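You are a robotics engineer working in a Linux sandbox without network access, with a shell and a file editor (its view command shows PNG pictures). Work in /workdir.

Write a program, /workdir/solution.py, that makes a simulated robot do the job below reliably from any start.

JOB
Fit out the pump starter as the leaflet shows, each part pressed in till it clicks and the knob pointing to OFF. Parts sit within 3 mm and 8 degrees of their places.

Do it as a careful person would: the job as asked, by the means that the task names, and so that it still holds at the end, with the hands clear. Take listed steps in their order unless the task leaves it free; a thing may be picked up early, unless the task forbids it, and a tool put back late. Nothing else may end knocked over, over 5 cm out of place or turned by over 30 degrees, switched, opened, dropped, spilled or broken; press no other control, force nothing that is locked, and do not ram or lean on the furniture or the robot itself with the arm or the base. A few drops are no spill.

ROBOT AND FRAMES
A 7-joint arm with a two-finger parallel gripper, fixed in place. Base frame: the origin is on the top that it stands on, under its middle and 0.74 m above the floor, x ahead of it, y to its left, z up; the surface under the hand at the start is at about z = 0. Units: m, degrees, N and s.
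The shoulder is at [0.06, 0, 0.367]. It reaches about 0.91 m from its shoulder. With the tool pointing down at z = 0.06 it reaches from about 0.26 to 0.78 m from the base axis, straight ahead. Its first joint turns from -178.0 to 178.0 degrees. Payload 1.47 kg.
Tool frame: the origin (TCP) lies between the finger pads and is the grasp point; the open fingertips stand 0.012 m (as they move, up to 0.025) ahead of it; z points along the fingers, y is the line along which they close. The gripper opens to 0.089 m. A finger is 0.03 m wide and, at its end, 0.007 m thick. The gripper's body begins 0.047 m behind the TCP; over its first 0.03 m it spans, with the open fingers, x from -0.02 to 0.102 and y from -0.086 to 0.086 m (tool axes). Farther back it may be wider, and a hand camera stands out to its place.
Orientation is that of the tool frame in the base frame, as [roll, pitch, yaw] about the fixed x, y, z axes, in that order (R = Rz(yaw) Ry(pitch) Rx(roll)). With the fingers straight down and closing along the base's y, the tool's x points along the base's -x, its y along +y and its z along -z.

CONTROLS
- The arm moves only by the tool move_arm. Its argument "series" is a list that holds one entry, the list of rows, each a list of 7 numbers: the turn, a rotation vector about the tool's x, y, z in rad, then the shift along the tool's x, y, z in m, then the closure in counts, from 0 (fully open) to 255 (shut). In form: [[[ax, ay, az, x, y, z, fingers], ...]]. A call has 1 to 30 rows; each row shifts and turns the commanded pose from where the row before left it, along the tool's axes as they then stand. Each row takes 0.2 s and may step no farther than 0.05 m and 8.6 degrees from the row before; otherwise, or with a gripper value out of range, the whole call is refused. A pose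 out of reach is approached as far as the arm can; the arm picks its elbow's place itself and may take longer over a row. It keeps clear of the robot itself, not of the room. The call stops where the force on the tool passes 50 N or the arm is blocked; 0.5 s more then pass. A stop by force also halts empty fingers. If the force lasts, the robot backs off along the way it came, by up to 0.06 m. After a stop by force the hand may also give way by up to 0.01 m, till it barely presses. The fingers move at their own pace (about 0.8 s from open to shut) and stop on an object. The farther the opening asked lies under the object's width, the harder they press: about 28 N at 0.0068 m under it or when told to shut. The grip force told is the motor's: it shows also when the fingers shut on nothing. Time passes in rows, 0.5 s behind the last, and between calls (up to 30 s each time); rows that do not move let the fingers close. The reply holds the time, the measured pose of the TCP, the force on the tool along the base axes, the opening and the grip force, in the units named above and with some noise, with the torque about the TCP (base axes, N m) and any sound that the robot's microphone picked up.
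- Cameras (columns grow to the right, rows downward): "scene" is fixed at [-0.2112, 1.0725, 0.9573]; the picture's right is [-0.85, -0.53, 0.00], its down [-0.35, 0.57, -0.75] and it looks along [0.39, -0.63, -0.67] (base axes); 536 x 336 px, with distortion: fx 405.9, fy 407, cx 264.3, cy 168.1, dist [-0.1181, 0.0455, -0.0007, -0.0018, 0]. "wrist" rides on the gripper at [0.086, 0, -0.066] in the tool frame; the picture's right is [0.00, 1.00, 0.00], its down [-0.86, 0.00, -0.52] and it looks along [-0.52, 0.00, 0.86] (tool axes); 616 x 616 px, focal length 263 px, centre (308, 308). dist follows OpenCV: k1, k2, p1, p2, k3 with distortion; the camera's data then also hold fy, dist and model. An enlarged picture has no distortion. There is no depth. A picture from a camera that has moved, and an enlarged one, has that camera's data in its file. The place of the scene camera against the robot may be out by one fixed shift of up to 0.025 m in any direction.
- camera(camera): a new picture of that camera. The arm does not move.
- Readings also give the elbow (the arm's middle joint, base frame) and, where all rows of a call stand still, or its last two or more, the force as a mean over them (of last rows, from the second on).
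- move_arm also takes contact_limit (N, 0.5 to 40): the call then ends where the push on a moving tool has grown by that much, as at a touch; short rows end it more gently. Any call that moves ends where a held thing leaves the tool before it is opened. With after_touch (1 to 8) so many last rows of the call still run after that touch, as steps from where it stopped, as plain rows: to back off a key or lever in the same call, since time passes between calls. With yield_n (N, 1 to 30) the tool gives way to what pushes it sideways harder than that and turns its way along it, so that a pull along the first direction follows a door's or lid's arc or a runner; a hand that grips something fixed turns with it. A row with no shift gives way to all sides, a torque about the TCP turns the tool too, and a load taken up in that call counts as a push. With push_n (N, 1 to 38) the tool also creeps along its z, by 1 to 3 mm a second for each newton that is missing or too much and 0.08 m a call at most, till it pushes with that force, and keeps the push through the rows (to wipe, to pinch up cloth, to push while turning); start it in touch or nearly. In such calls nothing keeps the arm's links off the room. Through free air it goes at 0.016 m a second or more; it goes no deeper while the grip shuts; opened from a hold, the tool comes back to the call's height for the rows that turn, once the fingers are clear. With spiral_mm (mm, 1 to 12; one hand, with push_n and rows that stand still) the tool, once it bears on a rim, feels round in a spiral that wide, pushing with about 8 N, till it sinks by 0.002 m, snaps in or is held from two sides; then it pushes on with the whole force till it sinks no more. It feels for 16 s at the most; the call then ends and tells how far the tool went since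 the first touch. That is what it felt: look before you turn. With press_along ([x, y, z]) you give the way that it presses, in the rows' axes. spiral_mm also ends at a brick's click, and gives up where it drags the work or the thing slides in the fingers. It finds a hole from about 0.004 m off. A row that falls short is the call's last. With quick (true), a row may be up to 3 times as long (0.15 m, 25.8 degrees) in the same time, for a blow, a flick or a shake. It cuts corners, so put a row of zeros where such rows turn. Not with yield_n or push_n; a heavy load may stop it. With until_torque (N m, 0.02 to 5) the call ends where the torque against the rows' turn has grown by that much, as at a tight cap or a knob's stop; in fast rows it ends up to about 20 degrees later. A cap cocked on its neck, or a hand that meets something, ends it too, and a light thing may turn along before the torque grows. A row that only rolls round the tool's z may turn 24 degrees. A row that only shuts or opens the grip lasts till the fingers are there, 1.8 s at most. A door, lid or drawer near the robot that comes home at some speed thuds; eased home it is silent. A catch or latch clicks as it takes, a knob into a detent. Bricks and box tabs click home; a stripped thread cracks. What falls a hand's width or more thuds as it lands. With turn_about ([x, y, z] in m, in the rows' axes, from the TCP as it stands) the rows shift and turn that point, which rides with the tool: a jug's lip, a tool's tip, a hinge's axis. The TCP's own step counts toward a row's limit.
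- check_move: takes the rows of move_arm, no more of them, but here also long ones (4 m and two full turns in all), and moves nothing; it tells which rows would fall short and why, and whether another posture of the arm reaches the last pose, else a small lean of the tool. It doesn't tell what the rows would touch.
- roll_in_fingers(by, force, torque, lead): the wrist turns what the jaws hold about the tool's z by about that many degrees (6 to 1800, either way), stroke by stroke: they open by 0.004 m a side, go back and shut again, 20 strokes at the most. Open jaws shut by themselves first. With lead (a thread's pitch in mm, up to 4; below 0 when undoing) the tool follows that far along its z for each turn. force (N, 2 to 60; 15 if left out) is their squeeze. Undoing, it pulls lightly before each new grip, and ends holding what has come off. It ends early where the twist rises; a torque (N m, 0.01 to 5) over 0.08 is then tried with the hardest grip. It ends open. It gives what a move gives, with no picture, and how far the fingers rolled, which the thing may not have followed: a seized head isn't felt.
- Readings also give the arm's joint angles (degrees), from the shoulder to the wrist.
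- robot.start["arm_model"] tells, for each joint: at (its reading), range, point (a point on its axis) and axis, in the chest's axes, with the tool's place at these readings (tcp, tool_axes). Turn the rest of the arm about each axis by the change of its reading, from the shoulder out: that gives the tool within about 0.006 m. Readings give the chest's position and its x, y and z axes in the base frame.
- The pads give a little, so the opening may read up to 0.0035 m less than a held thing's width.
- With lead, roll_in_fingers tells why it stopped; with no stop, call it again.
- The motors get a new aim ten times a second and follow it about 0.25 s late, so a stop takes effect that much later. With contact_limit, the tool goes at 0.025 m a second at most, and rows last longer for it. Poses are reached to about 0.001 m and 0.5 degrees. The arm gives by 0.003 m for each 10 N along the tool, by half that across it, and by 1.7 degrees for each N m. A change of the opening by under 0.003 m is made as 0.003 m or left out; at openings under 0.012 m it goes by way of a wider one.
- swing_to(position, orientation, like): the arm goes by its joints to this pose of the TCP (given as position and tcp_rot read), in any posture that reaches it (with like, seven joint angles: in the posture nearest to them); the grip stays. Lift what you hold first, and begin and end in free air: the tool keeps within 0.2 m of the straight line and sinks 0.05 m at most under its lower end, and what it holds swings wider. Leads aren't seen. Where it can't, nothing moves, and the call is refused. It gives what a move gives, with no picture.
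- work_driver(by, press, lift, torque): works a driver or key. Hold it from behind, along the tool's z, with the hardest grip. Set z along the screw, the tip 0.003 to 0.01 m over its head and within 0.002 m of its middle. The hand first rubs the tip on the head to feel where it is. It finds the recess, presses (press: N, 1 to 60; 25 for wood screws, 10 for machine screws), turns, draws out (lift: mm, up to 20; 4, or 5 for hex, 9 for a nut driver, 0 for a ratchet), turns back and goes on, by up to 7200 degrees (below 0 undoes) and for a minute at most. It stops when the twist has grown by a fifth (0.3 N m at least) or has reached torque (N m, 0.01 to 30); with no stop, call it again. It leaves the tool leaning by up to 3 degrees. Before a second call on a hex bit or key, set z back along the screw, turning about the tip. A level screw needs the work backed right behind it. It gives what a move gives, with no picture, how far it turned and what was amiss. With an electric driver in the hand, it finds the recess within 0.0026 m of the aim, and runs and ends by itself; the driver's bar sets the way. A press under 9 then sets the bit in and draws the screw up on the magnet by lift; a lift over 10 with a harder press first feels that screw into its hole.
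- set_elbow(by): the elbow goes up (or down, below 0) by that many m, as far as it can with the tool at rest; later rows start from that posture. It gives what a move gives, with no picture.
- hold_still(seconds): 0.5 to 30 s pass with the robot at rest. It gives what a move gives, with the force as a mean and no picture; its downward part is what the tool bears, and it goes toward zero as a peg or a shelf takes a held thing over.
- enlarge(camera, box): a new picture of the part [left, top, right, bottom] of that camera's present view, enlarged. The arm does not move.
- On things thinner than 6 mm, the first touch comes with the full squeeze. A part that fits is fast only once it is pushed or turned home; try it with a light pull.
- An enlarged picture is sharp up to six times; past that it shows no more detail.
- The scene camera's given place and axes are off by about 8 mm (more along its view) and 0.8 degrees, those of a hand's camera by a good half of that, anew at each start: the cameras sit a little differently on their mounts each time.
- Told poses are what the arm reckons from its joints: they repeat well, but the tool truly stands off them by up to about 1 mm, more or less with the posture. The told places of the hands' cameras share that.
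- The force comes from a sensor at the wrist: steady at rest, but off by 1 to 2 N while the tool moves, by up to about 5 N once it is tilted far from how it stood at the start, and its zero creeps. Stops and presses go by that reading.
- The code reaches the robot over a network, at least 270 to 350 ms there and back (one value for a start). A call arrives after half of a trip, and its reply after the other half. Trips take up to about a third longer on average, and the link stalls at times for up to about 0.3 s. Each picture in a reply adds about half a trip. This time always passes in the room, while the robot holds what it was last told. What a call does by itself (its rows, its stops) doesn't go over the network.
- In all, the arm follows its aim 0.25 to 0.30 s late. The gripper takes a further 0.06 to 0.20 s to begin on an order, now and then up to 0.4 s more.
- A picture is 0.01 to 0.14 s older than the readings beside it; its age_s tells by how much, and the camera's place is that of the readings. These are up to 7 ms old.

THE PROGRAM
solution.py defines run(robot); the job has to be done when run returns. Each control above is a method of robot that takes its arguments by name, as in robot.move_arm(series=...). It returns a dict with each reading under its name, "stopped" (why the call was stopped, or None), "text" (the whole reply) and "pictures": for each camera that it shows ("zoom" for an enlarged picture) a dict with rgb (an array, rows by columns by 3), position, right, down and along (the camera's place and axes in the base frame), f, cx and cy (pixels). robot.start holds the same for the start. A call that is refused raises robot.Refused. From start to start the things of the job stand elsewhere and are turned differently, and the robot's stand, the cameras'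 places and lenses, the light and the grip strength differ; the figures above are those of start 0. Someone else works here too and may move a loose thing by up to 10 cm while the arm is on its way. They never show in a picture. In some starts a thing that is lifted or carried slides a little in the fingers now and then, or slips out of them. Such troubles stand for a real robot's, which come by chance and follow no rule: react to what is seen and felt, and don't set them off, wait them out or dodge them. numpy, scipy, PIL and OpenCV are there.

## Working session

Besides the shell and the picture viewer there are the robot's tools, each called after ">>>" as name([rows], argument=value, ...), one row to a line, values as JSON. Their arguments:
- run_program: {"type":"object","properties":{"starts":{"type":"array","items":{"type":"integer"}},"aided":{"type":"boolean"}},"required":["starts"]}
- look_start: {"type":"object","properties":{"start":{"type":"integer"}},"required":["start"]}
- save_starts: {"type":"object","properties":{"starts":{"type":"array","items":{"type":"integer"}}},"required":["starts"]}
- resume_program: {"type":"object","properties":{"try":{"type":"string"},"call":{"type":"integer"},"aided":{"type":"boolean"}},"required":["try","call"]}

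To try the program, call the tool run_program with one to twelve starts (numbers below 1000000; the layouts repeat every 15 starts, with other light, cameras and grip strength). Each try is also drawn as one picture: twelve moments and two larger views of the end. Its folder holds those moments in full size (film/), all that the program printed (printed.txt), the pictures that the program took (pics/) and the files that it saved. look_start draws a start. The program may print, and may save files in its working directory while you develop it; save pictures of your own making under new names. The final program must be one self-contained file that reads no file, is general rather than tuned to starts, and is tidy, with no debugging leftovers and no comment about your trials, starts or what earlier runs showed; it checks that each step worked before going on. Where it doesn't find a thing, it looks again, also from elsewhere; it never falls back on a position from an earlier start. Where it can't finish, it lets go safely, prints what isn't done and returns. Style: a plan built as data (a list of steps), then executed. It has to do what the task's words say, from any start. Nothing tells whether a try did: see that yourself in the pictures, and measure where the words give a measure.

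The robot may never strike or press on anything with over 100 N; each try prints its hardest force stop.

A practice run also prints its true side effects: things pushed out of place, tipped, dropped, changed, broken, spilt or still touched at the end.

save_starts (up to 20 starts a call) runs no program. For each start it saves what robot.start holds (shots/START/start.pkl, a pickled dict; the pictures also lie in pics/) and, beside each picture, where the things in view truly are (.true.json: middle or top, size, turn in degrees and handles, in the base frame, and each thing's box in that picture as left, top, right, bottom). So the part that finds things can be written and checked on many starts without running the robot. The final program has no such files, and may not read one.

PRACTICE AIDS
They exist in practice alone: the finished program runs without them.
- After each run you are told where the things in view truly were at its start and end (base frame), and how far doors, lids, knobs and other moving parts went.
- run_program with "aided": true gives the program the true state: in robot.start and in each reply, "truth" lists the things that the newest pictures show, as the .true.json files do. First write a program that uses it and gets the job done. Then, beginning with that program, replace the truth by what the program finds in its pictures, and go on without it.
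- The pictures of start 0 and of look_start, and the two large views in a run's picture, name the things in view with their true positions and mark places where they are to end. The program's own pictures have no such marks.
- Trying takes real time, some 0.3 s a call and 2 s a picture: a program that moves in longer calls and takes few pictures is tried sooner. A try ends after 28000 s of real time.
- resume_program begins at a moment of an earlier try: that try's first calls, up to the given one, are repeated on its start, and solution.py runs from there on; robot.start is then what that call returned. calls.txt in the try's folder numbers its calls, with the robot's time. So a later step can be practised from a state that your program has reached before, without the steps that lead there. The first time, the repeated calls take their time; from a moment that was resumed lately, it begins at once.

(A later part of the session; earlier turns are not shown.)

```bash
cd /workdir; cat src/j_job.py
```

```text
# ---------------------------------------------------------------------------------------------
# The job
# ---------------------------------------------------------------------------------------------

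UNMOVED = spread(0.05, 0.05)
JUST_GRIPPED = spread([2, 0.5, 0.4], [0.5, 0.5, 5])  # across the jaws' line, along it, and upward
IN_FINGERS = spread([3, 0.3, 3], [0.5, 8, 0.5])  # along the tool's axes
SLIGHTLY = spread([1, 1, 0.5], [0.15, 0.15, 0.3])
IN_SOCKET = spread([0.5, 0.5, 3], [2, 2, 2])
RIM_FORCE, LIFT_FORCE, FULL_FORCE = 9.0, 20.0, 46.0


class Fitter(Scout):
    """Takes the parts to their seats."""

    def __init__(self, robot):
        super().__init__(robot)
        self.held = self.grip = None

    def planner(self, part, frame=None):
        return Planner(self.navigator(part), self.hand.posture, part.kind, part.frame if frame is None else frame,
                       self.starter @ part.seat, part.failed_grips)

    def view_of(self, part, frame):
        shape = part.kind.shape
        return self.hand.look(carry(frame, shape.middle), shape.radius + 0.02, self.screens(part))

    def confirm(self, part, expected):
        """The part's pose from the present view; it has to rest about where it is expected."""
        kind, view = part.kind, self.view_of(part, expected)
        fit = fit_edges(kind.shape, expected, [view], ON_BENCH, (4, 2, 1, 0.6))
        if fit.agreement < 0.85 and kind is not COVER_KIND:
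            middle, level = carry(expected, kind.shape.middle), max(kind.shape.lowest(expected), 0)
            anew, share = find_part(kind, view, middle, self.bench, level)
            if anew and anew.agreement > fit.agreement + 0.1 and anew.seen > 0.7 and share > kind.least_share:
                fit = anew
        fit = righted(kind, [view], fit, doubt=0.04)
        if fit.agreement < 0.55 or fit.seen < 0.3:
            self.lose(part)
            raise Setback("it is not where it was")
        part.frame = afloat(kind.shape, fit.frame)

    def keep_hold(self, hold):
        self.grip.hold, self.load = hold, load_balls(self.held.kind.shape, hold)

    def first_hold(self, part, source):
        """The part's pose in the fingers that have just shut on it, while the bench still bears it."""
        view = self.view_of(part, source)
        shut, across = view.tool @ self.grip.hold, unit(np.cross(view.tool[:3, 1], Z))
        axes = np.c_[across, np.cross(Z, across), Z]
        if gap_between(source, shut)[1] < 3:
            guesses, leeway = [shifted(shut, (source - shut)[2, 3] * Z)], JUST_GRIPPED
        else:
            guesses, leeway = [nudged(source, step_between(source, shut) * k / 3) for k in range(4)], spread(3, 6)
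        fits = [fit_edges(part.kind.shape, guess, [view], leeway, (3, 1.5, 0.7), axes=axes) for guess in guesses]
        fit = max(fits, key=lambda f: f.agreement)
        if fit.agreement > 0.45:
            self.keep_hold(inverse(view.tool) @ fit.frame)

    def is_holding(self):
        return self.held is not None and self.hand.opening > self.grip.width - 5 * MM

    def keep_grip(self):
        if not self.is_holding():
            raise Setback("it has slipped out of the fingers")

    def check_hold(self):
        """See that the part is still in the fingers, and follow it if it has slid."""
        hand, part = self.hand, self.held
        self.keep_grip()
        view, shape = self.view_of(part, hand.tool @ self.grip.hold), part.kind.shape
        expected, axes = view.tool @ self.grip.hold, view.tool[:3, :3]
        stay = fit_edges(shape, expected, [view], UNMOVED, (0.7,))
        if stay.agreement > 0.85:
            return
        pivots = [view.tool @ pose(rot=turn(Y, a)) @ self.grip.hold for a in (0, -8, 8)]
        fits = [fit_edges(shape, raised(guess, -drop * MM), [view], IN_FINGERS, (3, 1.5, 0.7), axes=axes)
                for guess in pivots for drop in range(-4, 25, 4)]
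        fit = max(fits, key=lambda f: f.agreement - 10 * gap_between(expected, f.frame)[0])
        if fit.agreement > max(stay.agreement + 0.15, 0.5):
            self.keep_hold(inverse(view.tool) @ fit.frame)
        elif stay.agreement < 0.3:
            raise Setback("it has shifted in the fingers")

    def approach(self, part, grip):
        """Bring the open hand over the part; whether that still lies as the grip was planned for."""
        self.hand.set_fingers(grip.pick.opening)
        self.go(grip.pick.posture)
        self.confirm(part, grip.source)
        far, angle = gap_between(part.frame, grip.source)
        return far < 5 * MM and angle < 8

    def take(self, part, grip):
        hand, source = self.hand, part.frame
        grasp = source @ inverse(grip.source) @ grip.pick.tool
        pick = replace(grip.pick, tool=grasp, hover=shifted(grasp, (grip.pick.hover - grip.pick.tool)[:3, 3]))
        hand.glide(pick.hover)
        if not hand.glide(grasp, 0.005, contact_limit=8) and gap_between(hand.tool, grasp)[0] > 2.5 * MM:
            self.back_off(part, pick, "the fingers met something")
        hand.set_fingers(0)
        skew = math.radians(gap_between(grasp @ grip.hold, source)[1])
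        if not -4 * MM < hand.opening - grip.width < 2 * MM + 0.03 * math.sin(skew):
            self.back_off(part, pick, "the fingers did not close on it")
        self.held, self.grip = part, replace(grip, source=source, pick=pick)
        self.keep_hold(grip.hold)
        self.first_hold(part, source)
        if not hand.glide(pick.hover, 0.01, contact_limit=LIFT_FORCE) and hand.touched:
            self.back_off(part, pick, "it is caught on something")
        part.frame = None
        if hand.stopped:
            raise Setback("it has slipped out of the fingers")

    def back_off(self, part, pick, why):
        """Give up a grip that has failed."""
        part.failed_grips.append(pick.tool)
        self.held, self.load = None, np.zeros((0, 4))
        self.hand.set_fingers(pick.opening)
        self.hand.glide(pick.hover, contact_limit=LIFT_FORCE)
        raise Setback(why)

    def let_go(self, frame, place):
        """Open the fingers on a part that is left in this pose, and rise from it."""
        hand, self.held.frame = self.hand, frame
        self.held, self.load = None, np.zeros((0, 4))
        hand.set_fingers(place.opening)
        hand.glide(shifted(hand.aim, (place.hover - place.tool)[:3, 3]), 0.01)

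    def put_down(self, move):
        """Set the held part on the bench, by touch."""
        hand = self.hand
        for _ in range(3):
            self.go(move.place.posture)
            self.check_hold()
            down = move.target @ inverse(self.grip.hold)
            if gap_between(down, move.place.tool)[1] < 5:
                break
            move = self.move_from_hand(move.target)
            if not move:
                raise Setback("it has turned too far in the fingers")
        if hand.glide(raised(down, 0.03), contact_limit=8) and hand.glide(raised(down, 0.004), 0.005, contact_limit=8):
            hand.glide(raised(down, -0.003), 0.6 * MM, contact_limit=3)
        self.keep_grip()
        self.let_go(move.target, move.place)

    def move_from_hand(self, like):
        """A place on the bench for the held part, where it lies as it does in that pose."""
        planner, hand = self.planner(self.held, like), self.hand
        here = Reach(hand.tool, hand.tool, hand.posture, hand.opening, 0)
        return planner.bench_move([(replace(self.grip, pick=here), planner.up)])

    def socket_of(self, part):
        """The part's seat, as the camera sees the starter from here."""
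        hand, seat = self.hand, self.starter @ part.seat
        screens = [(p.kind.shape, p.frame) for p in self.parts if p.frame is not None and p.kind is not COVER_KIND]
        if part.kind is not COVER_KIND:
            screens.append((part.kind.shape, hand.tool @ self.grip.hold))
        view = hand.look(seat[:3, 3], 0.2 if part.kind is COVER_KIND else 0.11, screens)
        fit = fit_edges(STARTER, self.starter, [view], SLIGHTLY, (1.5, 0.8, 0.5))
        return fit.frame @ part.seat if fit.agreement > 0.6 else seat

    def press(self, part, home, rim):
        """Push straight down till it clicks; whether it bore the full force at its seat instead.

        While the tool is above the height rim, a light force ends the push. A part that can spin gets
        short steps, and the fingers must neither slide down its sides nor drag across its top.
        """
        hand, spins = self.hand, part.kind.spins
        rest, clicks, firm, floor = hand.force, hand.clicks, False, -2.5 * MM
        for _ in range(60):
            force, (*drift, left) = hand.force - rest, (hand.tool - home)[:3, 3]
            spare = (RIM_FORCE if left > rim else FULL_FORCE) - np.linalg.norm(force)
            firm = spare < 1.5 and abs(left) < 1.5 * MM
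            if hand.clicks > clicks or spare < 1.5 or left < floor:
                break
            if spins and force[2] > RIM_FORCE:
                floor = max(floor, left - 0.8 * MM)
            step = np.clip(spare / 3.2, 0.5, 0.9 if spins and left < 3.5 * MM else 2.5) * MM
            if not hand.push(step, force, np.multiply(drift, spins and self.held is None)):
                break
        hand.relax()
        return firm

    def feel_for_socket(self):
        hand = self.hand
        hand.run_rows([np.zeros(6)] * 5, push_n=10, spiral_mm=3, press_along=(-hand.tool[2, :3]).tolist())
        hand.aim = raised(hand.tool, -0.45 * MM * max(hand.force[2], 0))
        hand.relax()

    def insert(self, move):
        """Bring the held part over its socket and push it in."""
        hand, part = self.hand, self.held
        travel, clicks = part.kind.travel * MM, hand.clicks
        rim = travel - 2.5 * MM
        self.go(move.place.posture)
        self.check_hold()
        seat = self.starter @ part.seat
        if gap_between(seat @ inverse(self.grip.hold), move.place.tool)[1] > 10:
            raise Setback("it has turned too far in the fingers")
        hand.glide(raised(seat @ inverse(self.grip.hold), (move.place.hover - move.place.tool)[2, 3]))
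        for attempt in range(3):
            if not hand.glide(raised(seat @ inverse(self.grip.hold), travel + 5 * MM), 0.005, contact_limit=8):
                break
            self.check_hold()
            seat = self.socket_of(part)
            home = seat @ inverse(self.grip.hold)
            hand.settle(raised(home, travel + 2.5 * MM))
            self.keep_grip()
            self.press(part, home, rim)
            if attempt and (hand.tool - home)[2, 3] > rim + part.kind.cradle * MM:
                self.feel_for_socket()
                self.press(part, home, rim)
            self.keep_grip()
            seen = self.seen_in_socket(part) if hand.clicks == clicks else Fit(seat, 1, 1)
            standing = seen.frame if seen.agreement > 0.6 else hand.tool @ self.grip.hold
            if (standing - seat)[2, 3] < rim + part.kind.cradle * MM:
                part.in_socket, part.clicked, part.firm = True, hand.clicks > clicks, False
                return self.let_go(standing, move.place)
        hand.glide(raised(hand.tool, part.kind.headroom * MM), contact_limit=LIFT_FORCE)
        raise Setback("it does not find its socket")

    def press_in(self, part):
        """Press with the fingertips on a part that stands in its socket."""
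        hand, reach, clicks = self.hand, self.planner(part).press_reach(), self.hand.clicks
        hand.set_fingers(reach.opening)
        self.go(reach.posture)
        hand.glide(reach.hover)
        hand.settle(raised(reach.tool, (part.kind.travel + 4) * MM))
        part.firm = self.press(part, reach.tool, (part.kind.travel + 1) * MM)
        part.clicked |= hand.clicks > clicks
        hand.glide(reach.hover, 0.01)
        hand.set_fingers(0.06)

    def seen_in_socket(self, part):
        """The Fit of a part that stands somewhere on its way into its socket."""
        seat, shape = self.starter @ part.seat, part.kind.shape
        view = self.view_of(part, seat)
        fits = [fit_edges(shape, raised(seat, z * MM), [view], IN_SOCKET, (2, 1, 0.6))
                for z in np.arange(0, part.kind.travel + 3, 3)]
        return righted(part.kind, [view], max(fits, key=lambda f: f.agreement), doubt=0.08)

    def inspect(self, part):
        """Two signs out of three make a part fitted: its click, its firmness, and the sight of it at its seat.

        One that stands askew has to be taken out again.
        """
        seat, fit = self.starter @ part.seat, self.seen_in_socket(part)
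        far, angle = gap_between(seat, fit.frame)
        askew = angle > 4.5 + 2 * part.clicked if part.kind.spins else angle > 45 and not part.clicked
        if askew and fit.agreement > 0.55:
            part.in_socket = part.clicked = part.firm = False
        in_place = fit.agreement > 0.45 and far < 2.5 * MM and angle < 6
        part.fitted = sum([part.clicked, part.firm, in_place]) > 1
        part.frame = seat if part.fitted else fit.frame
        if fit.agreement < 0.4 and not part.clicked:
            self.lose(part)
            raise Setback("it does not stand in its socket")

    def carry_out(self, part, move):
        """Whether the move was made; if not, the part lies otherwise and needs a new one."""
        if not self.approach(part, move.grip):
            return False
        self.take(part, move.grip)
        if move.to_seat:
            self.insert(move)
        else:
            self.put_down(move)
        return True

    @staticmethod
    def is_apart(part, other, frame):
        """Whether the part in that pose would leave the hand room at the other one."""
        return gap_between(frame, other.frame)[0] > part.kind.shape.radius + 0.1

    def make_room_for(self, part):
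        """Put aside the loose part that is in the way of this one."""
        loose = [p for p in self.parts if p is not part and p.frame is not None and not p.in_socket]
        for other in sorted(loose, key=lambda p: gap_between(p.frame, part.frame)[0] - p.kind.shape.radius)[:3]:
            frame, other.frame = other.frame, None
            helps = self.planner(part).next_move()
            other.frame = frame
            move = helps and self.planner(other).move_aside(partial(self.is_apart, other, part))
            if move:
                return self.carry_out(other, move)
        self.look_round(part)
        raise Setback("there is no way to take it")

    def advance(self, part):
        """Take the part one move nearer to being fitted."""
        if part.in_socket:
            self.press_in(part)
        else:
            move = self.planner(part).next_move()
            self.carry_out(part, move) if move else self.make_room_for(part)
        if part.in_socket:
            self.inspect(part)

    def fit(self, part):
        """Get a part home. One that two presses have not brought home is taken out again."""
        if not part.in_socket:
            self.locate(part)
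        presses = 0
        for _ in range(12):
            if part.fitted:
                self.last_views = self.views_of_starter()
                return
            presses = presses + 1 if part.in_socket else 0
            part.in_socket &= presses <= 2
            self.advance(part)
        raise Setback("it does not go home")

    def lay_ready(self, part, cover):
        """Move a part if the fitted cover would stand in the way of taking it."""
        self.locate(part)
        frame, cover.frame = cover.frame, self.starter @ cover.seat
        planner = self.planner(part)
        cover.frame = frame
        move = planner.next_move()
        if move is None or move.cost > 3:
            move = self.planner(part).move_aside(planner.is_handy)
            if move and not self.carry_out(part, move):
                raise Setback("it lies a little differently")

    def withdraw(self):
        """Take the open hand up and away from the work."""
        self.hand.set_fingers(OPENINGS[-1])
        if not self.go_and_face(self.starter[:3, 3], 0.38):
            self.hand.glide(raised(self.hand.tool, 0.1))

    def recover(self):
        """After a setback: set down by touch whatever is still in the fingers, and give the part up for lost."""
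        hand, part = self.hand, self.held
        if part is None:
            return
        hand.call("hold_still", seconds=1)
        hand.glide(raised(hand.tool, 0.015), contact_limit=LIFT_FORCE)
        if hand.opening > 4 * MM and not hand.touched:
            back = Move(self.grip, self.grip.source, self.grip.pick, 0)
            move = self.move_from_hand(back.target) or back
            self.go(move.place.posture)
            hand.glide(move.place.hover)
            hand.glide(raised(move.place.tool, -0.01), 0.002, contact_limit=4)
            self.let_go(move.target, move.place)
        else:
            part.frame, self.held, self.load = hand.tool @ self.grip.hold, None, np.zeros((0, 4))
            hand.set_fingers(self.grip.pick.opening)
            hand.glide(raised(hand.tool, 0.03), contact_limit=LIFT_FORCE)
        self.lose(part)

    def stand_down(self):
        """Leave off: lower what is still held till it rests, open the fingers and rise."""
        hand = self.hand
        if self.is_holding():
            hand.glide(raised(hand.tool, -hand.tool[2, 3]), 0.005, contact_limit=4)
            hand.set_fingers(min(hand.opening + 0.01, OPENINGS[-1]))
        hand.glide(raised(hand.tool, 0.08), 0.005, contact_limit=10)
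```

```bash
cd /workdir/dev; sed -n 156,220p ../runs/039_start1023/trace.txt | cut -c1-240; tail -5 ../runs/039_start1023/printed.txt; ls ../runs/039_start1023; ls ../runs/039_start1023/pics | tail -12
```

```text
== knob call 897
== cover call 900
 move #903 SEAT 12>12 w15 skew0 c0.5 from [ 0.55 -0.54] to [ 0.39 -0.29]
  confirm #906 a0.98 s0.78 [0.13 0.36 -0.39 -0.06 -0.14 0.01]
  first #910 a0.97 s0.62 a0 0.97 w15.8 [-1.66 -0.23 0.27 0.05 -0.61 0.07]
  hold #915 a0.95 s0.62 a0 0.95 w15.8 same
  hold #918 a0.93 s0.62 a0 0.93 w15.8 same
  starter #919 a0.51 s0.43 [-0.28 -0.11 0.03 0.00 0.01 -0.02]
  press #920 from [-0.32 0.09 9.43 0.27 0.03 0.01]
     7.1:-0 4.7:-0 1.8:0 0.8:4 0.8:10 0.7:14 0.7:19 0.6:21 0.4:27 -0.6:29* -> CLICK [-0.32 0.09 -0.67 -0.37 -0.61 -0.09] F [ 1.3 -0.8  0. ]
  inspect #934 a0.90 s0.79 [0.07 -0.11 -0.35 -0.10 0.09 -0.01]
== knob call 952
 move #955 SEAT -0>0 w26 skew0 c0.8 from [ 0.58 -0.31] to [ 0.43 -0.38]
  confirm #959 a1.00 s1.00 [-0.07 -0.09 -1.04 0.01 -0.03 0.05]
  first #963 a0.97 s0.74 a0 0.97 w26.1 [-0.94 -0.18 0.13 -0.12 0.20 -0.01]
  hold #971 a0.71 s0.73 a0 0.52 w25.7 [-0.71 0.06 0.27 0.11 0.64 0.00]
  hold #974 a0.72 s0.73 a0 0.70 w25.7 same
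  starter #975 a0.67 s0.42 [-0.12 -0.16 -0.13 0.02 0.02 0.05]
  press #978 from [-0.22 0.29 10.69 -0.03 0.01 0.12]
     8.6:0 5.7:-0 2.9:0 2.8:-0 1.6:-0 0.7:0 0.3:2 0.3:3 0.3:4 0.1:7 -0.0:8 -0.0:9 -0.0:10 -0.0:12 -0.1:13 -0.1:14 -0.1:14 -0.1:16 -0.2:17 -1.0:17* -> CLICK [0.28 0.69 -1.11 -0.39 -0.34 -0.19] F [ 0.4 -0.6  0.6]
  inspect #1002 a0.97 s1.00 [0.23 0.04 -1.27 -0.23 0.36 6.40]
  press #1008 from [-0.09 0.03 12.60 -0.07 -0.22 -0.25]
     10.0:0 7.3:0 4.6:0 2.3:-0 1.3:0 0.3:0 -0.7:0 -1.0:1 -1.0:2 -1.0:6 -1.0:8(4) -1.0:8 -1.0:11(5) -1.0:11 -1.0:12 -1.0:13 -1.0:14 -1.1:16 -1.1:17 -1.1:18 -1.1:20 -1.1:22 -1.1:24(4) -1.1:24 -1.1:25 -1.1:25 -1.2:27 -1.2:28 -1.2:31(5) -1.2:31
  inspect #1052 a0.99 s1.00 [0.08 -0.07 -1.22 -0.19 0.10 6.06]
END undone [] calls 1072 t 1646.4
fit the start capacitor: the arm stopped on its way (the held thing left the tool; the commanded pose is now the measured one)
fit the start capacitor: the arm stopped on its way (the held thing left the tool; the commanded pose is now the measured one)
fit the blue link plug: the arm stopped on its way (the held thing left the tool; the commanded pose is now the measured one)
undone []
calls.txt
check.pkl
film
film.png
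first.pkl
fits.pkl
pics
printed.txt
solution.py
stray.pkl
trace.txt
968_zoom.json
968_zoom.png
971_zoom.json
971_zoom.png
975_zoom.json
975_zoom.png
980_zoom.json
980_zoom.png
983_zoom.json
983_zoom.png
984_zoom.json
984_zoom.png
```

```bash
cd /workdir/dev; cat fv.py | head -60; grep -n "KNOB" -A14 ../src/c_things.py | sed -n 1,60p; sed -n 960,980p ../runs/039_start1023/calls.txt | cut -c1-150
```

```text
from L import *
def fits(run): return pickle.load(open(f'/workdir/runs/{run}/fits.pkl','rb'))
def fview(d):
    rgb=cv2.imdecode(d['jpg'],1)
    return View(dict(rgb=rgb,f=d['f'],cx=d['centre'][0]+.5,cy=d['centre'][1]+.5,position=d['frame'][:3,3],right=d['frame'][:3,0],down=d['frame'][:3,1],along=d['frame'][:3,2]))
def fshape(d): return STARTER if d['tag']=='starter' else leaflet_parts()[d['part']].kind.shape
def draw(d,size=400,exp=True):
    v=fview(d);img=overlay(v,[(fshape(d),d['fit'])])
    if exp: img=overlay(v,[(fshape(d),d['expected'])],img,(255,0,255))
    img=cv2.resize(img,(size,size),interpolation=cv2.INTER_AREA)
    cv2.putText(img,f"{d['tag']} {d['call']} {d['agreement']:.2f}",(3,14),0,0.5,(255,255,0));return img
if __name__=='__main__':
    F=fits(sys.argv[1]);calls=[int(c) for c in sys.argv[2:]]
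    ims=[draw(d,size=500 if len(calls)<=6 else 380) for c in calls for d in F if d['call']==c]
    sheet(ims,3 if len(ims)<=6 else 4)
63:KNOB = Shape([lathe([(26, 0), (26, 15), (24, 16)], "black", sides=28),
64-              block((6, 8), (0, 16), "black", (0, 14), rounding=1), block((2.2, 17), (16, 16.2), "white", (0, 8.5))],
65-             [(circle(8.7, 0), -Z)])
66-COVER = Shape([block((240, 150), (0, 63)), block((69, 15), (62, 80), rounding=1.5)],
67-              [(rectangle((228, 138), 63), Z), (circle(24, 63.2, SHAFT_AT), Z), (circle(10, 63.2, SHAFT_AT), Z)]
68-              + [(rectangle(size, 63.1, at), Z) for size, at in (OFF_LABEL, ON_LABEL)])
69-LEAFLET, LEAFLET_SLOPE = Shape([block((424, 330), (-10, 0), at=(0, 163))]), turn(X, 54)
70-WALL, WALL_BEHIND_LEAFLET = Shape([block((3000, 400), (0, 2000), at=(0, 200))]), 0.19
71-STAND = Shape([block((280, 380), (65, 100), at=(0, 60)), lathe([(150, 100), (150, 440)], at=(60, 0)),
72-               lathe([(150, 0), (150, 65)], at=(0, 0)), lathe([(80, 100), (80, 1400)], at=(-110, 210))])
73-WORKPLACE = np.array([(-0.6, -0.42), (0.66, 0.45)])  # corners of the stretch of bench round the starter
74-NEIGHBOURS = Shape([block((800, 800), (0, 280), at=(x, 150)) for x in (-1200, 1060)])  # what may stand beyond it
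75-
76-UPRIGHT, UPSIDE_DOWN, ON_BACK, ON_FRONT = np.eye(3), turn(X, 180), turn(X, 90), turn(X, -90)
77-ON_LEFT, ON_RIGHT, ON_BUTTON = turn(Y, -90), turn(Y, 90), turn(X, 158)
--
160:KNOB_KIND = Kind(KNOB, "black", (380, 1400),
161-                 [UPRIGHT, UPSIDE_DOWN, *(ON_BACK @ turn(Z, a) for a in (0, -35, 35, -53, 53, -90, 90, -127, 127))],
162-                 [*(round_pinch(26, (0, 16), a, abs(a) / 100) for a in (0, -18, 18, -35, 35)),
163-                  *(round_pinch(26, (0, 16), a, np.inf) for a in (-53, 53)),
164-                  flat_pinch(1, (2, 31), (0, 16), 3, (0, 2.5)), flat_pinch(2, (18, 18), (0, 16))], [np.eye(3)], 8, 3.5,
165-                 spins=True)
166-COVER_KIND = Kind(COVER, "grey", (0, 0), [UPRIGHT], [flat_pinch(1, (30, 15), (63, 80))], [np.eye(3)], 7, 66,
167-                  headroom=93, floors=((Z, 66 * MM),))
168-
169-
170-@dataclass(eq=False)
171-class Part:
172-    name: str
173-    kind: Kind
174-    seat: np.ndarray  # its pose in the starter's frame when it is home
--
200:            Part("knob", KNOB_KIND, seat_at(SHAFT_AT, 77))]
201-
202-
960 1496.1 s move_arm
961 1499.2 s move_arm
962 1500.7 s move_arm
963 1501.0 s enlarge
964 1504.1 s move_arm
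965 1505.6 s swing_to
966 1507.0 s swing_to
967 1508.9 s swing_to
968 1510.8 s swing_to
969 1512.8 s swing_to
970 1514.7 s swing_to
971 1515.1 s enlarge
972 1517.3 s move_arm
973 1518.9 s move_arm
974 1519.3 s enlarge
975 1520.6 s enlarge
976 1522.0 s move_arm
977 1523.1 s move_arm
978 1524.2 s move_arm
979 1525.2 s move_arm
980 1526.3 s move_arm
```

```bash
cd /workdir/dev; OMP_NUM_THREADS=1 python3 fv.py 039_start1023 963 971 974 1002 2>&1 | tail
```

```text
(no output)
```

View /tmp/a.png

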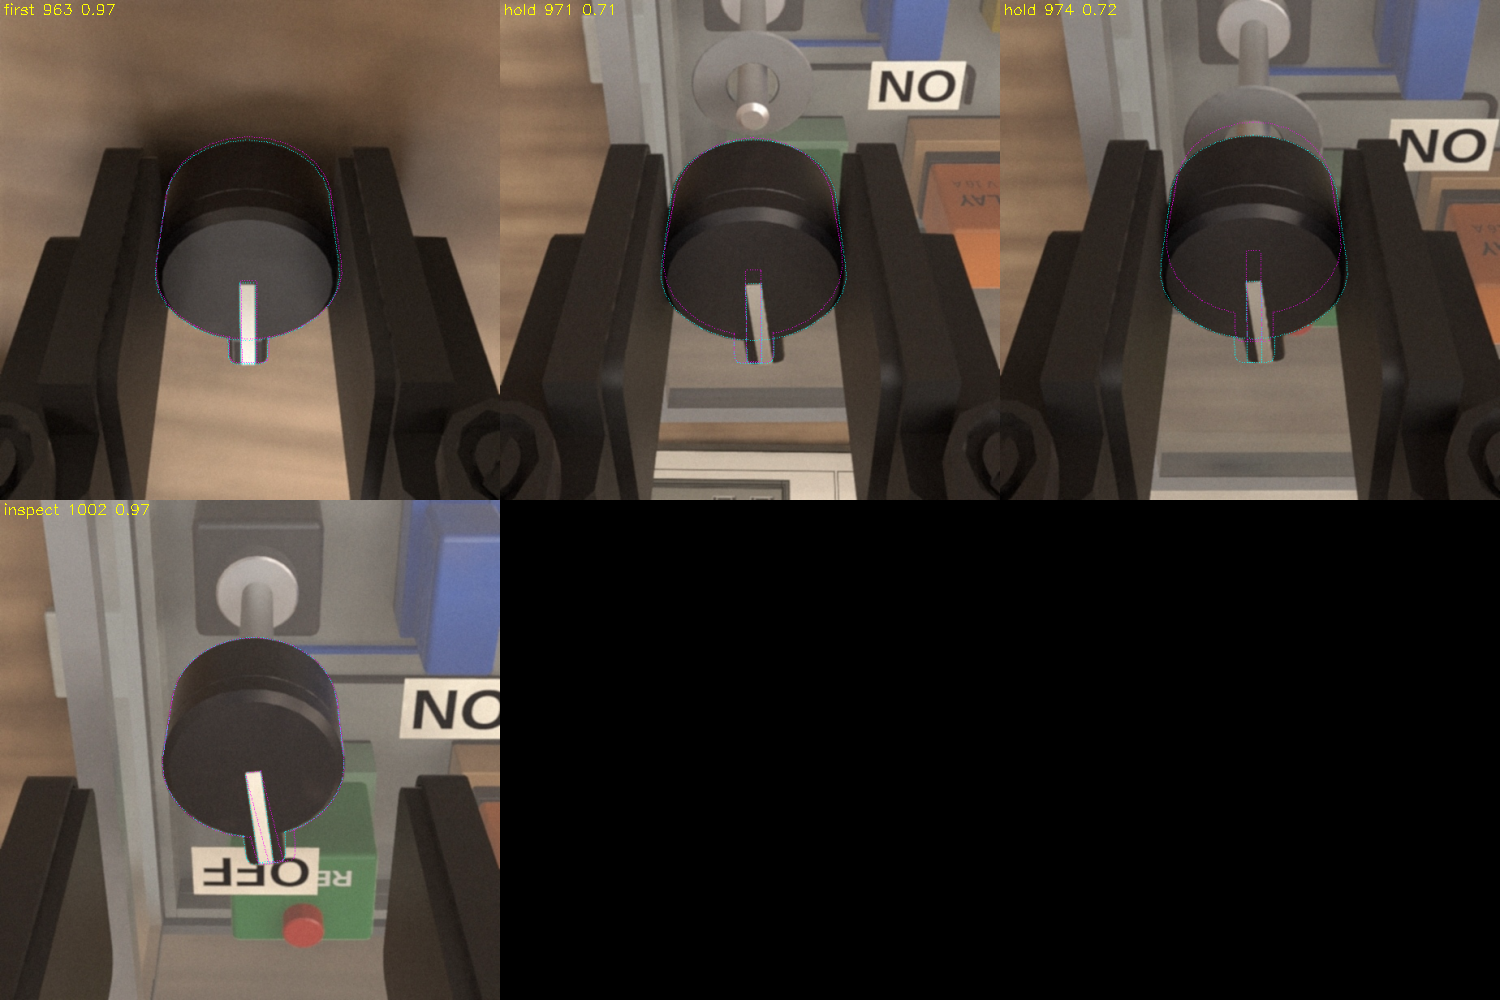

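```bash
cd /workdir; cat src/a_head.py src/d_view.py; cat dev/trace.py
```

```text
"""Fit out the pump starter as its leaflet shows.

The hand camera is calibrated on the starter's base, and every thing is found by fitting a
model of its shape to pictures. A part that lies on its side is stood up on a free spot of the
bench, taken from above, looked at in the fingers and pressed home. The cover and the knob follow.
"""
import copy
import itertools
import math
from dataclasses import dataclass, field, replace
from functools import cache, partial

import cv2
import numpy as np
from scipy import ndimage, optimize
from scipy.sparse import csgraph
from scipy.spatial import ConvexHull
from scipy.spatial.transform import Rotation

MM = 1e-3
X, Y, Z = np.eye(3)
RANDOM = np.random.default_rng(0)


# ---------------------------------------------------------------------------------------------
# Poses (4 x 4 matrices)
# ---------------------------------------------------------------------------------------------

def unit(v):
    return v / max(np.linalg.norm(v), 1e-12)


def turn_by(rotvec):
    return cv2.Rodrigues(np.asarray(rotvec, float))[0]


def turn_of(rot):
    return Rotation.from_matrix(rot).as_rotvec()


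def turn(axis, degrees):
    return turn_by(np.asarray(axis, float) * math.radians(degrees))


def pose(place=(0, 0, 0), rot=np.eye(3)):
    out = np.eye(4)
    out[:3, :3], out[:3, 3] = rot, place
    return out


def inverse(frame):
    return pose(-frame[:3, :3].T @ frame[:3, 3], frame[:3, :3].T)


def carry(frame, points):
    return np.asarray(points, float) @ frame[:3, :3].T + frame[:3, 3]


def shifted(frame, by):
    return pose(frame[:3, 3] + by, frame[:3, :3])


def raised(frame, by):
    return shifted(frame, by * Z)


def nudged(frame, step):
    """The pose shifted by step[:3] and turned by step[3:] about its own origin."""
    return pose(frame[:3, 3] + step[:3], turn_by(step[3:]) @ frame[:3, :3])


def step_between(a, b):
    return np.r_[b[:3, 3] - a[:3, 3], turn_of(b[:3, :3] @ a[:3, :3].T)]


def gap_between(a, b):
    """Distance (m) and angle (degrees) between two poses."""
    step = step_between(a, b)
    return np.linalg.norm(step[:3]), math.degrees(np.linalg.norm(step[3:]))


def heading(v):
    return math.degrees(math.atan2(v[1], v[0]))


def angle_between(a, b):
    return math.degrees(math.acos(np.clip(unit(a) @ unit(b), -1, 1)))


def spread(shift_mm, turn_degrees):
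    """Standard deviations of a pose: three shifts and three turns."""
    return np.r_[np.broadcast_to(shift_mm, 3) * MM, np.radians(np.broadcast_to(turn_degrees, 3))]


# ---------------------------------------------------------------------------------------------
# Pictures and the fitting of shapes to their edges
# ---------------------------------------------------------------------------------------------

class View:
    """A picture with its camera. Screens are (shape, pose) pairs that stand in the way."""

    def __init__(self, picture, mount=np.zeros(6), screens=()):
        self.rgb = np.ascontiguousarray(picture["rgb"])
        self.f = picture["f"]
        self.centre = np.array([picture["cx"], picture["cy"]]) - 0.5
        if picture.get("dist") is not None:
            plain = np.array([[self.f, 0, self.centre[0]], [0, self.f, self.centre[1]], [0, 0, 1]])
            lens = plain.copy()
            lens[1, 1] = picture.get("fy", self.f)
            self.rgb = cv2.undistort(self.rgb, lens, np.array(picture["dist"], float), None, plain)
        axes = np.column_stack([picture[k] for k in ("right", "down", "along")])
        self.told = pose(picture["position"], Rotation.from_matrix(axes).as_matrix())
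        self.size = np.array(self.rgb.shape[1::-1])
        self.screens = list(screens)
        self.remount(mount)
        light = np.log(cv2.GaussianBlur(self.rgb.astype(np.float32), (0, 0), 0.7) + 25)
        self.tones = light @ np.float32([[0.33, 0.9, -0.45], [0.34, -0.9, -0.45], [0.33, 0, 0.9]])

    def remount(self, mount):
        """Correct the told camera pose by a step in the camera's own axes."""
        self.frame = self.told @ pose(mount[:3], turn_by(mount[3:]))
        self.eye = self.frame[:3, 3]

    def project(self, points):
        local = (points - self.eye) @ self.frame[:3, :3]
        return local[..., :2] / np.maximum(local[..., 2:], 1e-3) * self.f + self.centre

    def on_level(self, pixels, z):
        """Where the rays of these pixels meet the level plane at height z."""
        flat = (np.asarray(pixels, float) - self.centre) / self.f
        rays = np.concatenate([flat, np.ones_like(flat[..., :1])], -1) @ self.frame[:3, :3].T
        return self.eye + rays * (z - self.eye[2]) / np.minimum(rays[..., 2:], -1e-3)

    def scale_at(self, point):
        """Pixels per metre."""
        return self.f / max((point - self.eye) @ self.frame[:3, 2], 0.02)

    def holds(self, pixels, border=0):
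        return ((pixels >= border) & (pixels <= self.size - 1 - border)).all(-1)

    def fill(self, mask, solid, frame, value=1):
        """Paint a solid's silhouette into a mask of the picture's size."""
        corners = carry(frame, solid.corners)
        ahead = (corners - self.eye) @ self.frame[:3, 2] > 0.015
        if not ahead.all():
            edges = carry(frame, solid.edges)
            a, b = ((edges - self.eye) @ self.frame[:3, 2] - 0.015).T
            cut = a * b < 0
            crossings = edges[cut, 0] + (edges[cut, 1] - edges[cut, 0]) * (a[cut] / (a - b)[cut])[:, None]
            corners = np.vstack([corners[ahead], crossings])
        if len(corners) > 2:
            hull = cv2.convexHull(self.project(corners).astype(np.float32))
            cv2.fillConvexPoly(mask, (hull * 8).round().astype(np.int32), value, shift=3)

    def silhouettes(self, things):
        mask = np.zeros(self.rgb.shape[:2], np.uint8)
        for shape, frame in things:
            for solid in shape.solids:
                self.fill(mask, solid, frame)
        return mask

    def cropped(self, point, half_width, scale):
        """A small square view round a point, with that many pixels per metre there."""
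        zoom, side = scale / self.scale_at(point), int(2 * half_width * scale)
        corner = self.project(point) * zoom - (side - 1) / 2
        warp = np.c_[zoom * np.eye(2), -corner]
        crop = copy.copy(self)
        crop.rgb = cv2.warpAffine(cv2.GaussianBlur(self.rgb, (0, 0), max(0.4 / zoom, 0.3)), warp, (side, side))
        crop.f, crop.centre, crop.size = self.f * zoom, self.centre * zoom - corner, np.array([side, side])
        crop.tones = None
        return crop

    def screened(self, points):
        hidden = np.zeros(len(points), bool)
        for shape, frame in self.screens:
            back = inverse(frame)
            hidden |= shape.hides(carry(back, points), carry(back, self.eye), grow=0.8 * MM)
        return hidden


class EdgeMatch:
    """The steps of colour that a view shows across a shape's expected contour."""
    CHOICES = 3

    def __init__(self, view, shape, frame, reach):
        scale = view.scale_at(carry(frame, shape.middle))
        spacing = max(3 / scale, shape.radius / 32)
        points, along = shape.contour(carry(inverse(frame), view.eye), spacing)
        world = carry(frame, points)
        pixels = view.project(world)
        tangent = view.project(carry(frame, points + along * 1e-4)) - pixels
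        speed = np.linalg.norm(tangent, axis=1)
        keep = view.holds(pixels, 4) & (speed > 0.2e-4 * scale) & ~view.screened(world)
        self.view, self.scale, self.points, self.pixels = view, scale, points[keep], pixels[keep]
        self.seen = keep.mean() if len(keep) else 0
        tangent = tangent[keep] / speed[keep, None]
        self.normals = tangent[:, ::-1] * [1, -1]
        self.offsets = self.strength = np.zeros((0, self.CHOICES))
        if keep.any():
            self.scan(tangent, max(3, int(reach * scale + 1)))

    def scan(self, tangent, half):
        across = np.arange(-half - 2, half + 3)
        grid = (self.pixels[:, None, None] + self.normals[:, None, None] * across[:, None]
                + tangent[:, None, None] * np.array([-1.5, 0, 1.5])[:, None, None]).astype(np.float32)
        strips = cv2.remap(self.view.tones, grid.reshape(len(grid), -1, 2), None, cv2.INTER_LINEAR,
                           borderMode=cv2.BORDER_REPLICATE).reshape(len(grid), 3, -1, 3).mean(1)
        slope = np.linalg.norm(strips[:, 2:] - strips[:, :-2], axis=2)
        before, here, after = slope[:, :-2], slope[:, 1:-1], slope[:, 2:]
        peaks = np.where((here > before) & (here >= after) & (here > 0.035), here, 0)
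        place = across[2:-2] + 0.5 * (after - before) / np.maximum(2 * here - before - after, 1e-6)
        best = np.argsort(-peaks, axis=1)[:, :self.CHOICES]
        self.offsets = np.take_along_axis(place, best, 1)
        peaks = np.take_along_axis(peaks, best, 1)
        self.strength = np.minimum(peaks / 0.12, 1) * peaks / np.maximum(peaks[:, :1], 1e-6)

    def moved(self, frame):
        """How far the contour has moved across itself at this pose, in pixels."""
        return ((self.view.project(carry(frame, self.points)) - self.pixels) * self.normals).sum(1)

    def misses(self, frame, tolerance):
        """For each point: the way to its likeliest step (m) and the trust in that step."""
        ways = (self.offsets - self.moved(frame)[:, None]) / self.scale
        trust = self.strength / (1 + (ways / max(tolerance, 0.7 / self.scale)) ** 2) ** 2
        k = trust.argmax(1)[:, None]
        return np.take_along_axis(ways, k, 1)[:, 0], np.take_along_axis(trust, k, 1)[:, 0]

    def slopes(self, frame):
        """How the contour moves (m) with a step of the thing, and with a step of the camera."""
        camera = self.view.frame[:3, :3]
        world = carry(frame, self.points)
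        local = (world - self.view.eye) @ camera
        pull = np.c_[self.normals, -(self.normals * local[:, :2]).sum(1) / local[:, 2]]
        pull *= self.view.f / self.scale / local[:, 2:]
        outer = pull @ camera.T
        return np.c_[outer, np.cross(world - frame[:3, 3], outer)], -np.c_[pull, np.cross(local, pull)]


@dataclass
class Fit:
    frame: np.ndarray
    agreement: float  # the share of the visible contour that lies on an edge of the pictures
    seen: float  # the share of the contour that is in view
    mount: np.ndarray = None


EDGE_NOISE = 0.5 * MM


def fit_edges(shape, frame, views, leeway, reaches_mm=(5, 2.5, 1.2, 0.7), expected=None, axes=np.eye(3),
              mount=None):
    """Move the shape till its contour lies on the views' edges.

    leeway is how far the pose may lie from the expected one, along the given axes. Given a mount,
    the correction of the camera's place on the hand is fitted too.
    """
    expected = frame if expected is None else expected
    n = 6 if mount is None else 12
    basis = np.eye(12)
    basis[:3, :3] = basis[3:6, 3:6] = axes
    stiffness = (basis @ np.diag(1 / np.r_[leeway, spread(6, 0.6)] ** 2) @ basis.T)[:n, :n]
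    for reach in np.array(reaches_mm) * MM:
        matches = [EdgeMatch(view, shape, frame, reach) for view in views]
        for tolerance in reach * np.array([1, 0.7, 0.5, 0.35, 0.3]):
            off = np.r_[step_between(expected, frame), () if mount is None else mount]
            normal, pull = stiffness.copy(), -stiffness @ off
            normal[3:6, 3:6] += 1e8 * shape.round * np.outer(frame[:3, 2], frame[:3, 2])
            for match in matches:
                ways, trust = match.misses(frame, tolerance)
                slopes = np.hstack(match.slopes(frame))[:, :n]
                weight = trust / (EDGE_NOISE ** 2 + (1.5 / match.scale) ** 2)
                normal += slopes.T @ (slopes * weight[:, None])
                pull += slopes.T @ (ways * weight)
            step = np.linalg.solve(normal, pull)
            frame = nudged(frame, step[:6])
            if mount is not None:
                mount = mount + step[6:]
                for view in views:
                    view.remount(mount)
    on_edge = []
    for match in matches:
        ways, trust = match.misses(frame, 0.5 * MM)
        on_edge.append((np.abs(ways) < 0.25 * MM + 0.7 / match.scale) & (trust > 0.1))
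    on_edge = np.concatenate(on_edge)
    return Fit(frame, on_edge.mean() if len(on_edge) > 15 else 0.0, max(m.seen for m in matches), mount)


import pickle, time, json as _json
from PIL import Image as _Image
TR=open('trace.txt','w')
def log(*a): print(*a,file=TR,flush=True)
def mmdeg(step): return '['+' '.join('%.2f'%v for v in np.r_[step[:3]*1e3,np.degrees(step[3:])])+']'
np.set_printoptions(precision=2,suppress=True,linewidth=200)
class Spy:
    def __init__(self,robot): self.r,self.start,self.Refused,self.n=robot,robot.start,robot.Refused,0
    def __getattr__(self,name):
        def call(**k):
            try: out=getattr(self.r,name)(**k)
            except self.Refused as e: log('   REFUSED',name,e); raise
            self.n+=1;Spy.last=out;Spy.calls=self.n
            if 'position' in out:
                known=('time','position','tcp_rot','force:','ft_torque','gripper_width','finger_force','joint angles','elbow','chest','mean force','joints allow','stops so far')
                extra=[l for l in out['text'].split('\n') if l.strip() and not l.startswith(known)]
                extra=[l for l in extra if not l.startswith('heard: snap') and not ('changed by as much' in l and k.get('contact_limit')==3)]
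                if extra: log('   #%d t%.0f'%(self.n,out['time']),name,' / '.join(extra).replace('the force on the tool changed by as much as was asked','FORCE').replace("; the commanded pose now lies on the row's line, as far along as the tool got",'')[:260],'F',out['force'])
                if name=='swing_to' and np.abs(np.subtract(out['joint angles'],k['like'])).max()>12: log('   #%d POSTURE'%self.n,np.round(k['like']),out['joint angles'])
            return out
        return call
def wrap(cls,name,after=None,before=None):
    old=getattr(cls,name)
    def new(self,*a,**k):
        if before: before(self,*a,**k)
        out=old(self,*a,**k)
        if after: after(self,out,*a,**k)
        return out
    setattr(cls,name,new)
FITS=[];ALL=[]
_fe=fit_edges
def fit_edges(shape,frame,views,*a,**k):
    fit=_fe(shape,frame,views,*a,**k);ALL.append((shape,frame,views[0],fit));del ALL[:-300];return fit
def keep(tag):
    shape,frame,v,fit=fit_edges.last
    FITS.append(dict(tag=tag,call=Spy.calls,jpg=cv2.imencode('.jpg',v.rgb,[1,97])[1],f=v.f,centre=v.centre,frame=v.frame,expected=frame,fit=fit.frame,agreement=fit.agreement,part=Spy.part,tool=v.tool,opening=Spy.job.hand.opening))
    return fit,frame
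def lean(T): return '%.0f'%math.degrees(math.asin(np.clip(T[2,0],-1,1)))
def spy_on(job):
    Spy.job=job;Spy.part=None;h=job.hand
    def start_adv(s,p):
        k=s.parts.index(p)
        if k!=Spy.part: log('==',p.name,'call',Spy.calls)
        Spy.part=k;CHECK.append((Spy.calls,k,snapshot(s)))
    wrap(Fitter,'advance',before=start_adv);wrap(Fitter,'locate',before=start_adv)
    wrap(Fitter,'lose',before=lambda s,p:log('  LOSE',p.name,'#%d'%Spy.calls,p.frame[:3,3]))
    wrap(Fitter,'make_room_for',before=lambda s,p:log('  MAKE ROOM #%d'%Spy.calls))
    wrap(Fitter,'survey',lambda s,o:log('offset',s.hand.offset*1e3,'mount',mmdeg(s.hand.mount),'starter',s.starter[:3,3]*1e3,'%.1f'%heading(s.starter[:3,0]),'MISSING' if any(p.frame is None for p in s.parts) else '',[p.name for p in s.parts if p.frame is None]))
    wrap(Fitter,'carry_out',before=lambda s,p,m:log(f' move #{Spy.calls} {"SEAT" if m.to_seat else "bench"} {lean(m.grip.pick.tool)}>{lean(m.place.tool)} w{m.grip.width*1e3:.0f} skew{gap_between(m.grip.pick.tool@m.grip.hold,m.grip.source)[1]:.0f} c{m.cost:.1f} from {m.grip.source[:2,3]} to {m.target[:2,3]}'))
    def after(name,fn):
        old=getattr(Fitter,name)
        def new(self,*a,**k):
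            ALL.clear();before=self.grip and self.grip.hold
            try: return old(self,*a,**k)
            finally:
                if ALL: fn(self,before)
        setattr(Fitter,name,new)
    def best(tag):
        fit_edges.last=max(ALL,key=lambda a:a[3].agreement);fit,e=keep(tag);return f'  {tag} #{Spy.calls} a{fit.agreement:.2f} s{fit.seen:.2f}',fit,e
    def world(tag):
        def fn(s,b):
            t,fit,e=best(tag)
            if tag=='inspect': e=s.starter@s.parts[Spy.part].seat
            log(t,mmdeg(step_between(e,fit.frame)))
        return fn
    def hold(tag):
        def fn(s,b):
            a0=ALL[0][3].agreement;t,fit,e=best(tag);log(t,f'a0 {a0:.2f} w{h.opening*1e3:.1f}',mmdeg(step_between(b,s.grip.hold)) if b is not s.grip.hold else 'same')
        return fn
    after('confirm',world('confirm'));after('socket_of',world('starter'));after('seen_in_socket',world('inspect'));after('first_hold',hold('first'));after('check_hold',hold('hold'))
    def pressing(s,part,home,rim,*a): Spy.home=home;Spy.rest=h.force;Spy.steps=[];log('  press #%d from'%Spy.calls,mmdeg(step_between(home,h.tool)))
    def pushed(s,o,*a):
        f=h.force-Spy.rest;Spy.steps.append('%.1f:%.0f'%((h.tool-Spy.home)[2,3]*1e3,f[2])+('(%.0f)'%np.hypot(*f[:2]) if np.hypot(*f[:2])>4 else '')+('*' if 'heard' in Spy.last['text'] else ''))
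    wrap(Hand,'push',pushed)
    wrap(Fitter,'press',lambda s,o,part,home,rim,*a:log('    ',*Spy.steps,'->','CLICK' if any('*' in t for t in Spy.steps) else 'none',mmdeg(step_between(home,h.tool)),'F',h.force-Spy.rest),pressing)
CHECK=[];STRAY=[]
def pack(v): return dict(jpg=cv2.imencode('.jpg',v.rgb,[1,98])[1],f=v.f,centre=v.centre,frame=v.frame,tool=v.tool)
_sc=spot_changes
def spot_changes(views,earlier,starter,bench):
    m=_sc(views,earlier,starter,bench);s=Spy.job
    STRAY.append(dict(call=Spy.calls,part=Spy.part,views=[pack(v) for v in views],earlier=[pack(v) for v in earlier],middle=m,state=snapshot(s),fit=None));log('  CHANGE #%d'%Spy.calls,*[carry(inverse(starter),p)*1e3 for p in m]);return m
_ft=find_tumbled
def find_tumbled(kind,views,earlier,middle,bench):
    t=time.time();f,sh=_ft(kind,views,earlier,middle,bench)
    if not earlier: STRAY.append(dict(call=Spy.calls,part=Spy.part,views=[pack(v) for v in views],earlier=[],middle=[middle],state=snapshot(Spy.job)))
    STRAY[-1]['fit']=f.frame;log('  TUMBLED #%d a%.2f s%.2f share%.2f'%(Spy.calls,f.agreement,f.seen,sh),'up',f.frame[2,:3],'at',middle,'%.0fs'%(time.time()-t));return f,sh
_ftc=find_tilted_cover
def find_tilted_cover(views,near,bench):
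    t=time.time();f=_ftc(views,near,bench)
    STRAY.append(dict(call=Spy.calls,part=Spy.part,views=[pack(v) for v in views],earlier=[],middle=[near],state=snapshot(Spy.job),fit=f.frame))
    log('  TILTED #%d a%.2f s%.2f'%(Spy.calls,f.agreement,f.seen),'up',f.frame[2,:3],'at',f.frame[:3,3],'near',near,'%.0fs'%(time.time()-t));return f
def snapshot(s):
    return pickle.dumps(dict(starter=s.starter,leaflet=s.leaflet,bench=s.bench,hand={k:getattr(s.hand,k) for k in ('mount','offset','camera','closure','aim','posture')},parts=[{k:getattr(p,k) for k in ('frame','lost_at','in_socket','clicked','firm','fitted')} for p in s.parts],posts=s.posts,bare=np.packbits(s.chart.bare),taken=np.packbits(s.chart.taken)))
def revive(s,blob):
    st=pickle.loads(blob);s.starter,s.leaflet,s.bench=st['starter'],st['leaflet'],st['bench'];vars(s.hand).update(st['hand'])
    for p,d in zip(s.parts,st['parts']): vars(p).update(d)
    s.posts=st.get('posts',[])
    sh=s.chart.grid.shape;s.chart.bare,s.chart.taken=[np.unpackbits(st[k])[:sh[0]*sh[1]].reshape(sh).astype(bool) for k in ('bare','taken')];s.chart.measure()
def resumed(robot,run,call):
    first=pickle.load(open(f'/workdir/runs/{run}/first.pkl','rb'));spy=Spy(robot);spy.start=first;spy.n=Spy.calls=call
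    s=Fitter(spy);revive(s,[c for c in pickle.load(open(f'/workdir/runs/{run}/check.pkl','rb')) if c[0]==call][-1][2]);s.hand.call('hold_still',seconds=0.5);s.last_views=s.views_of_starter();return s
def save_all(s):
    pickle.dump(STRAY,open('stray.pkl','wb'));pickle.dump(FITS,open('fits.pkl','wb'));pickle.dump(CHECK,open('check.pkl','wb'));pickle.dump(s.hand.robot.start,open('first.pkl','wb'))
```

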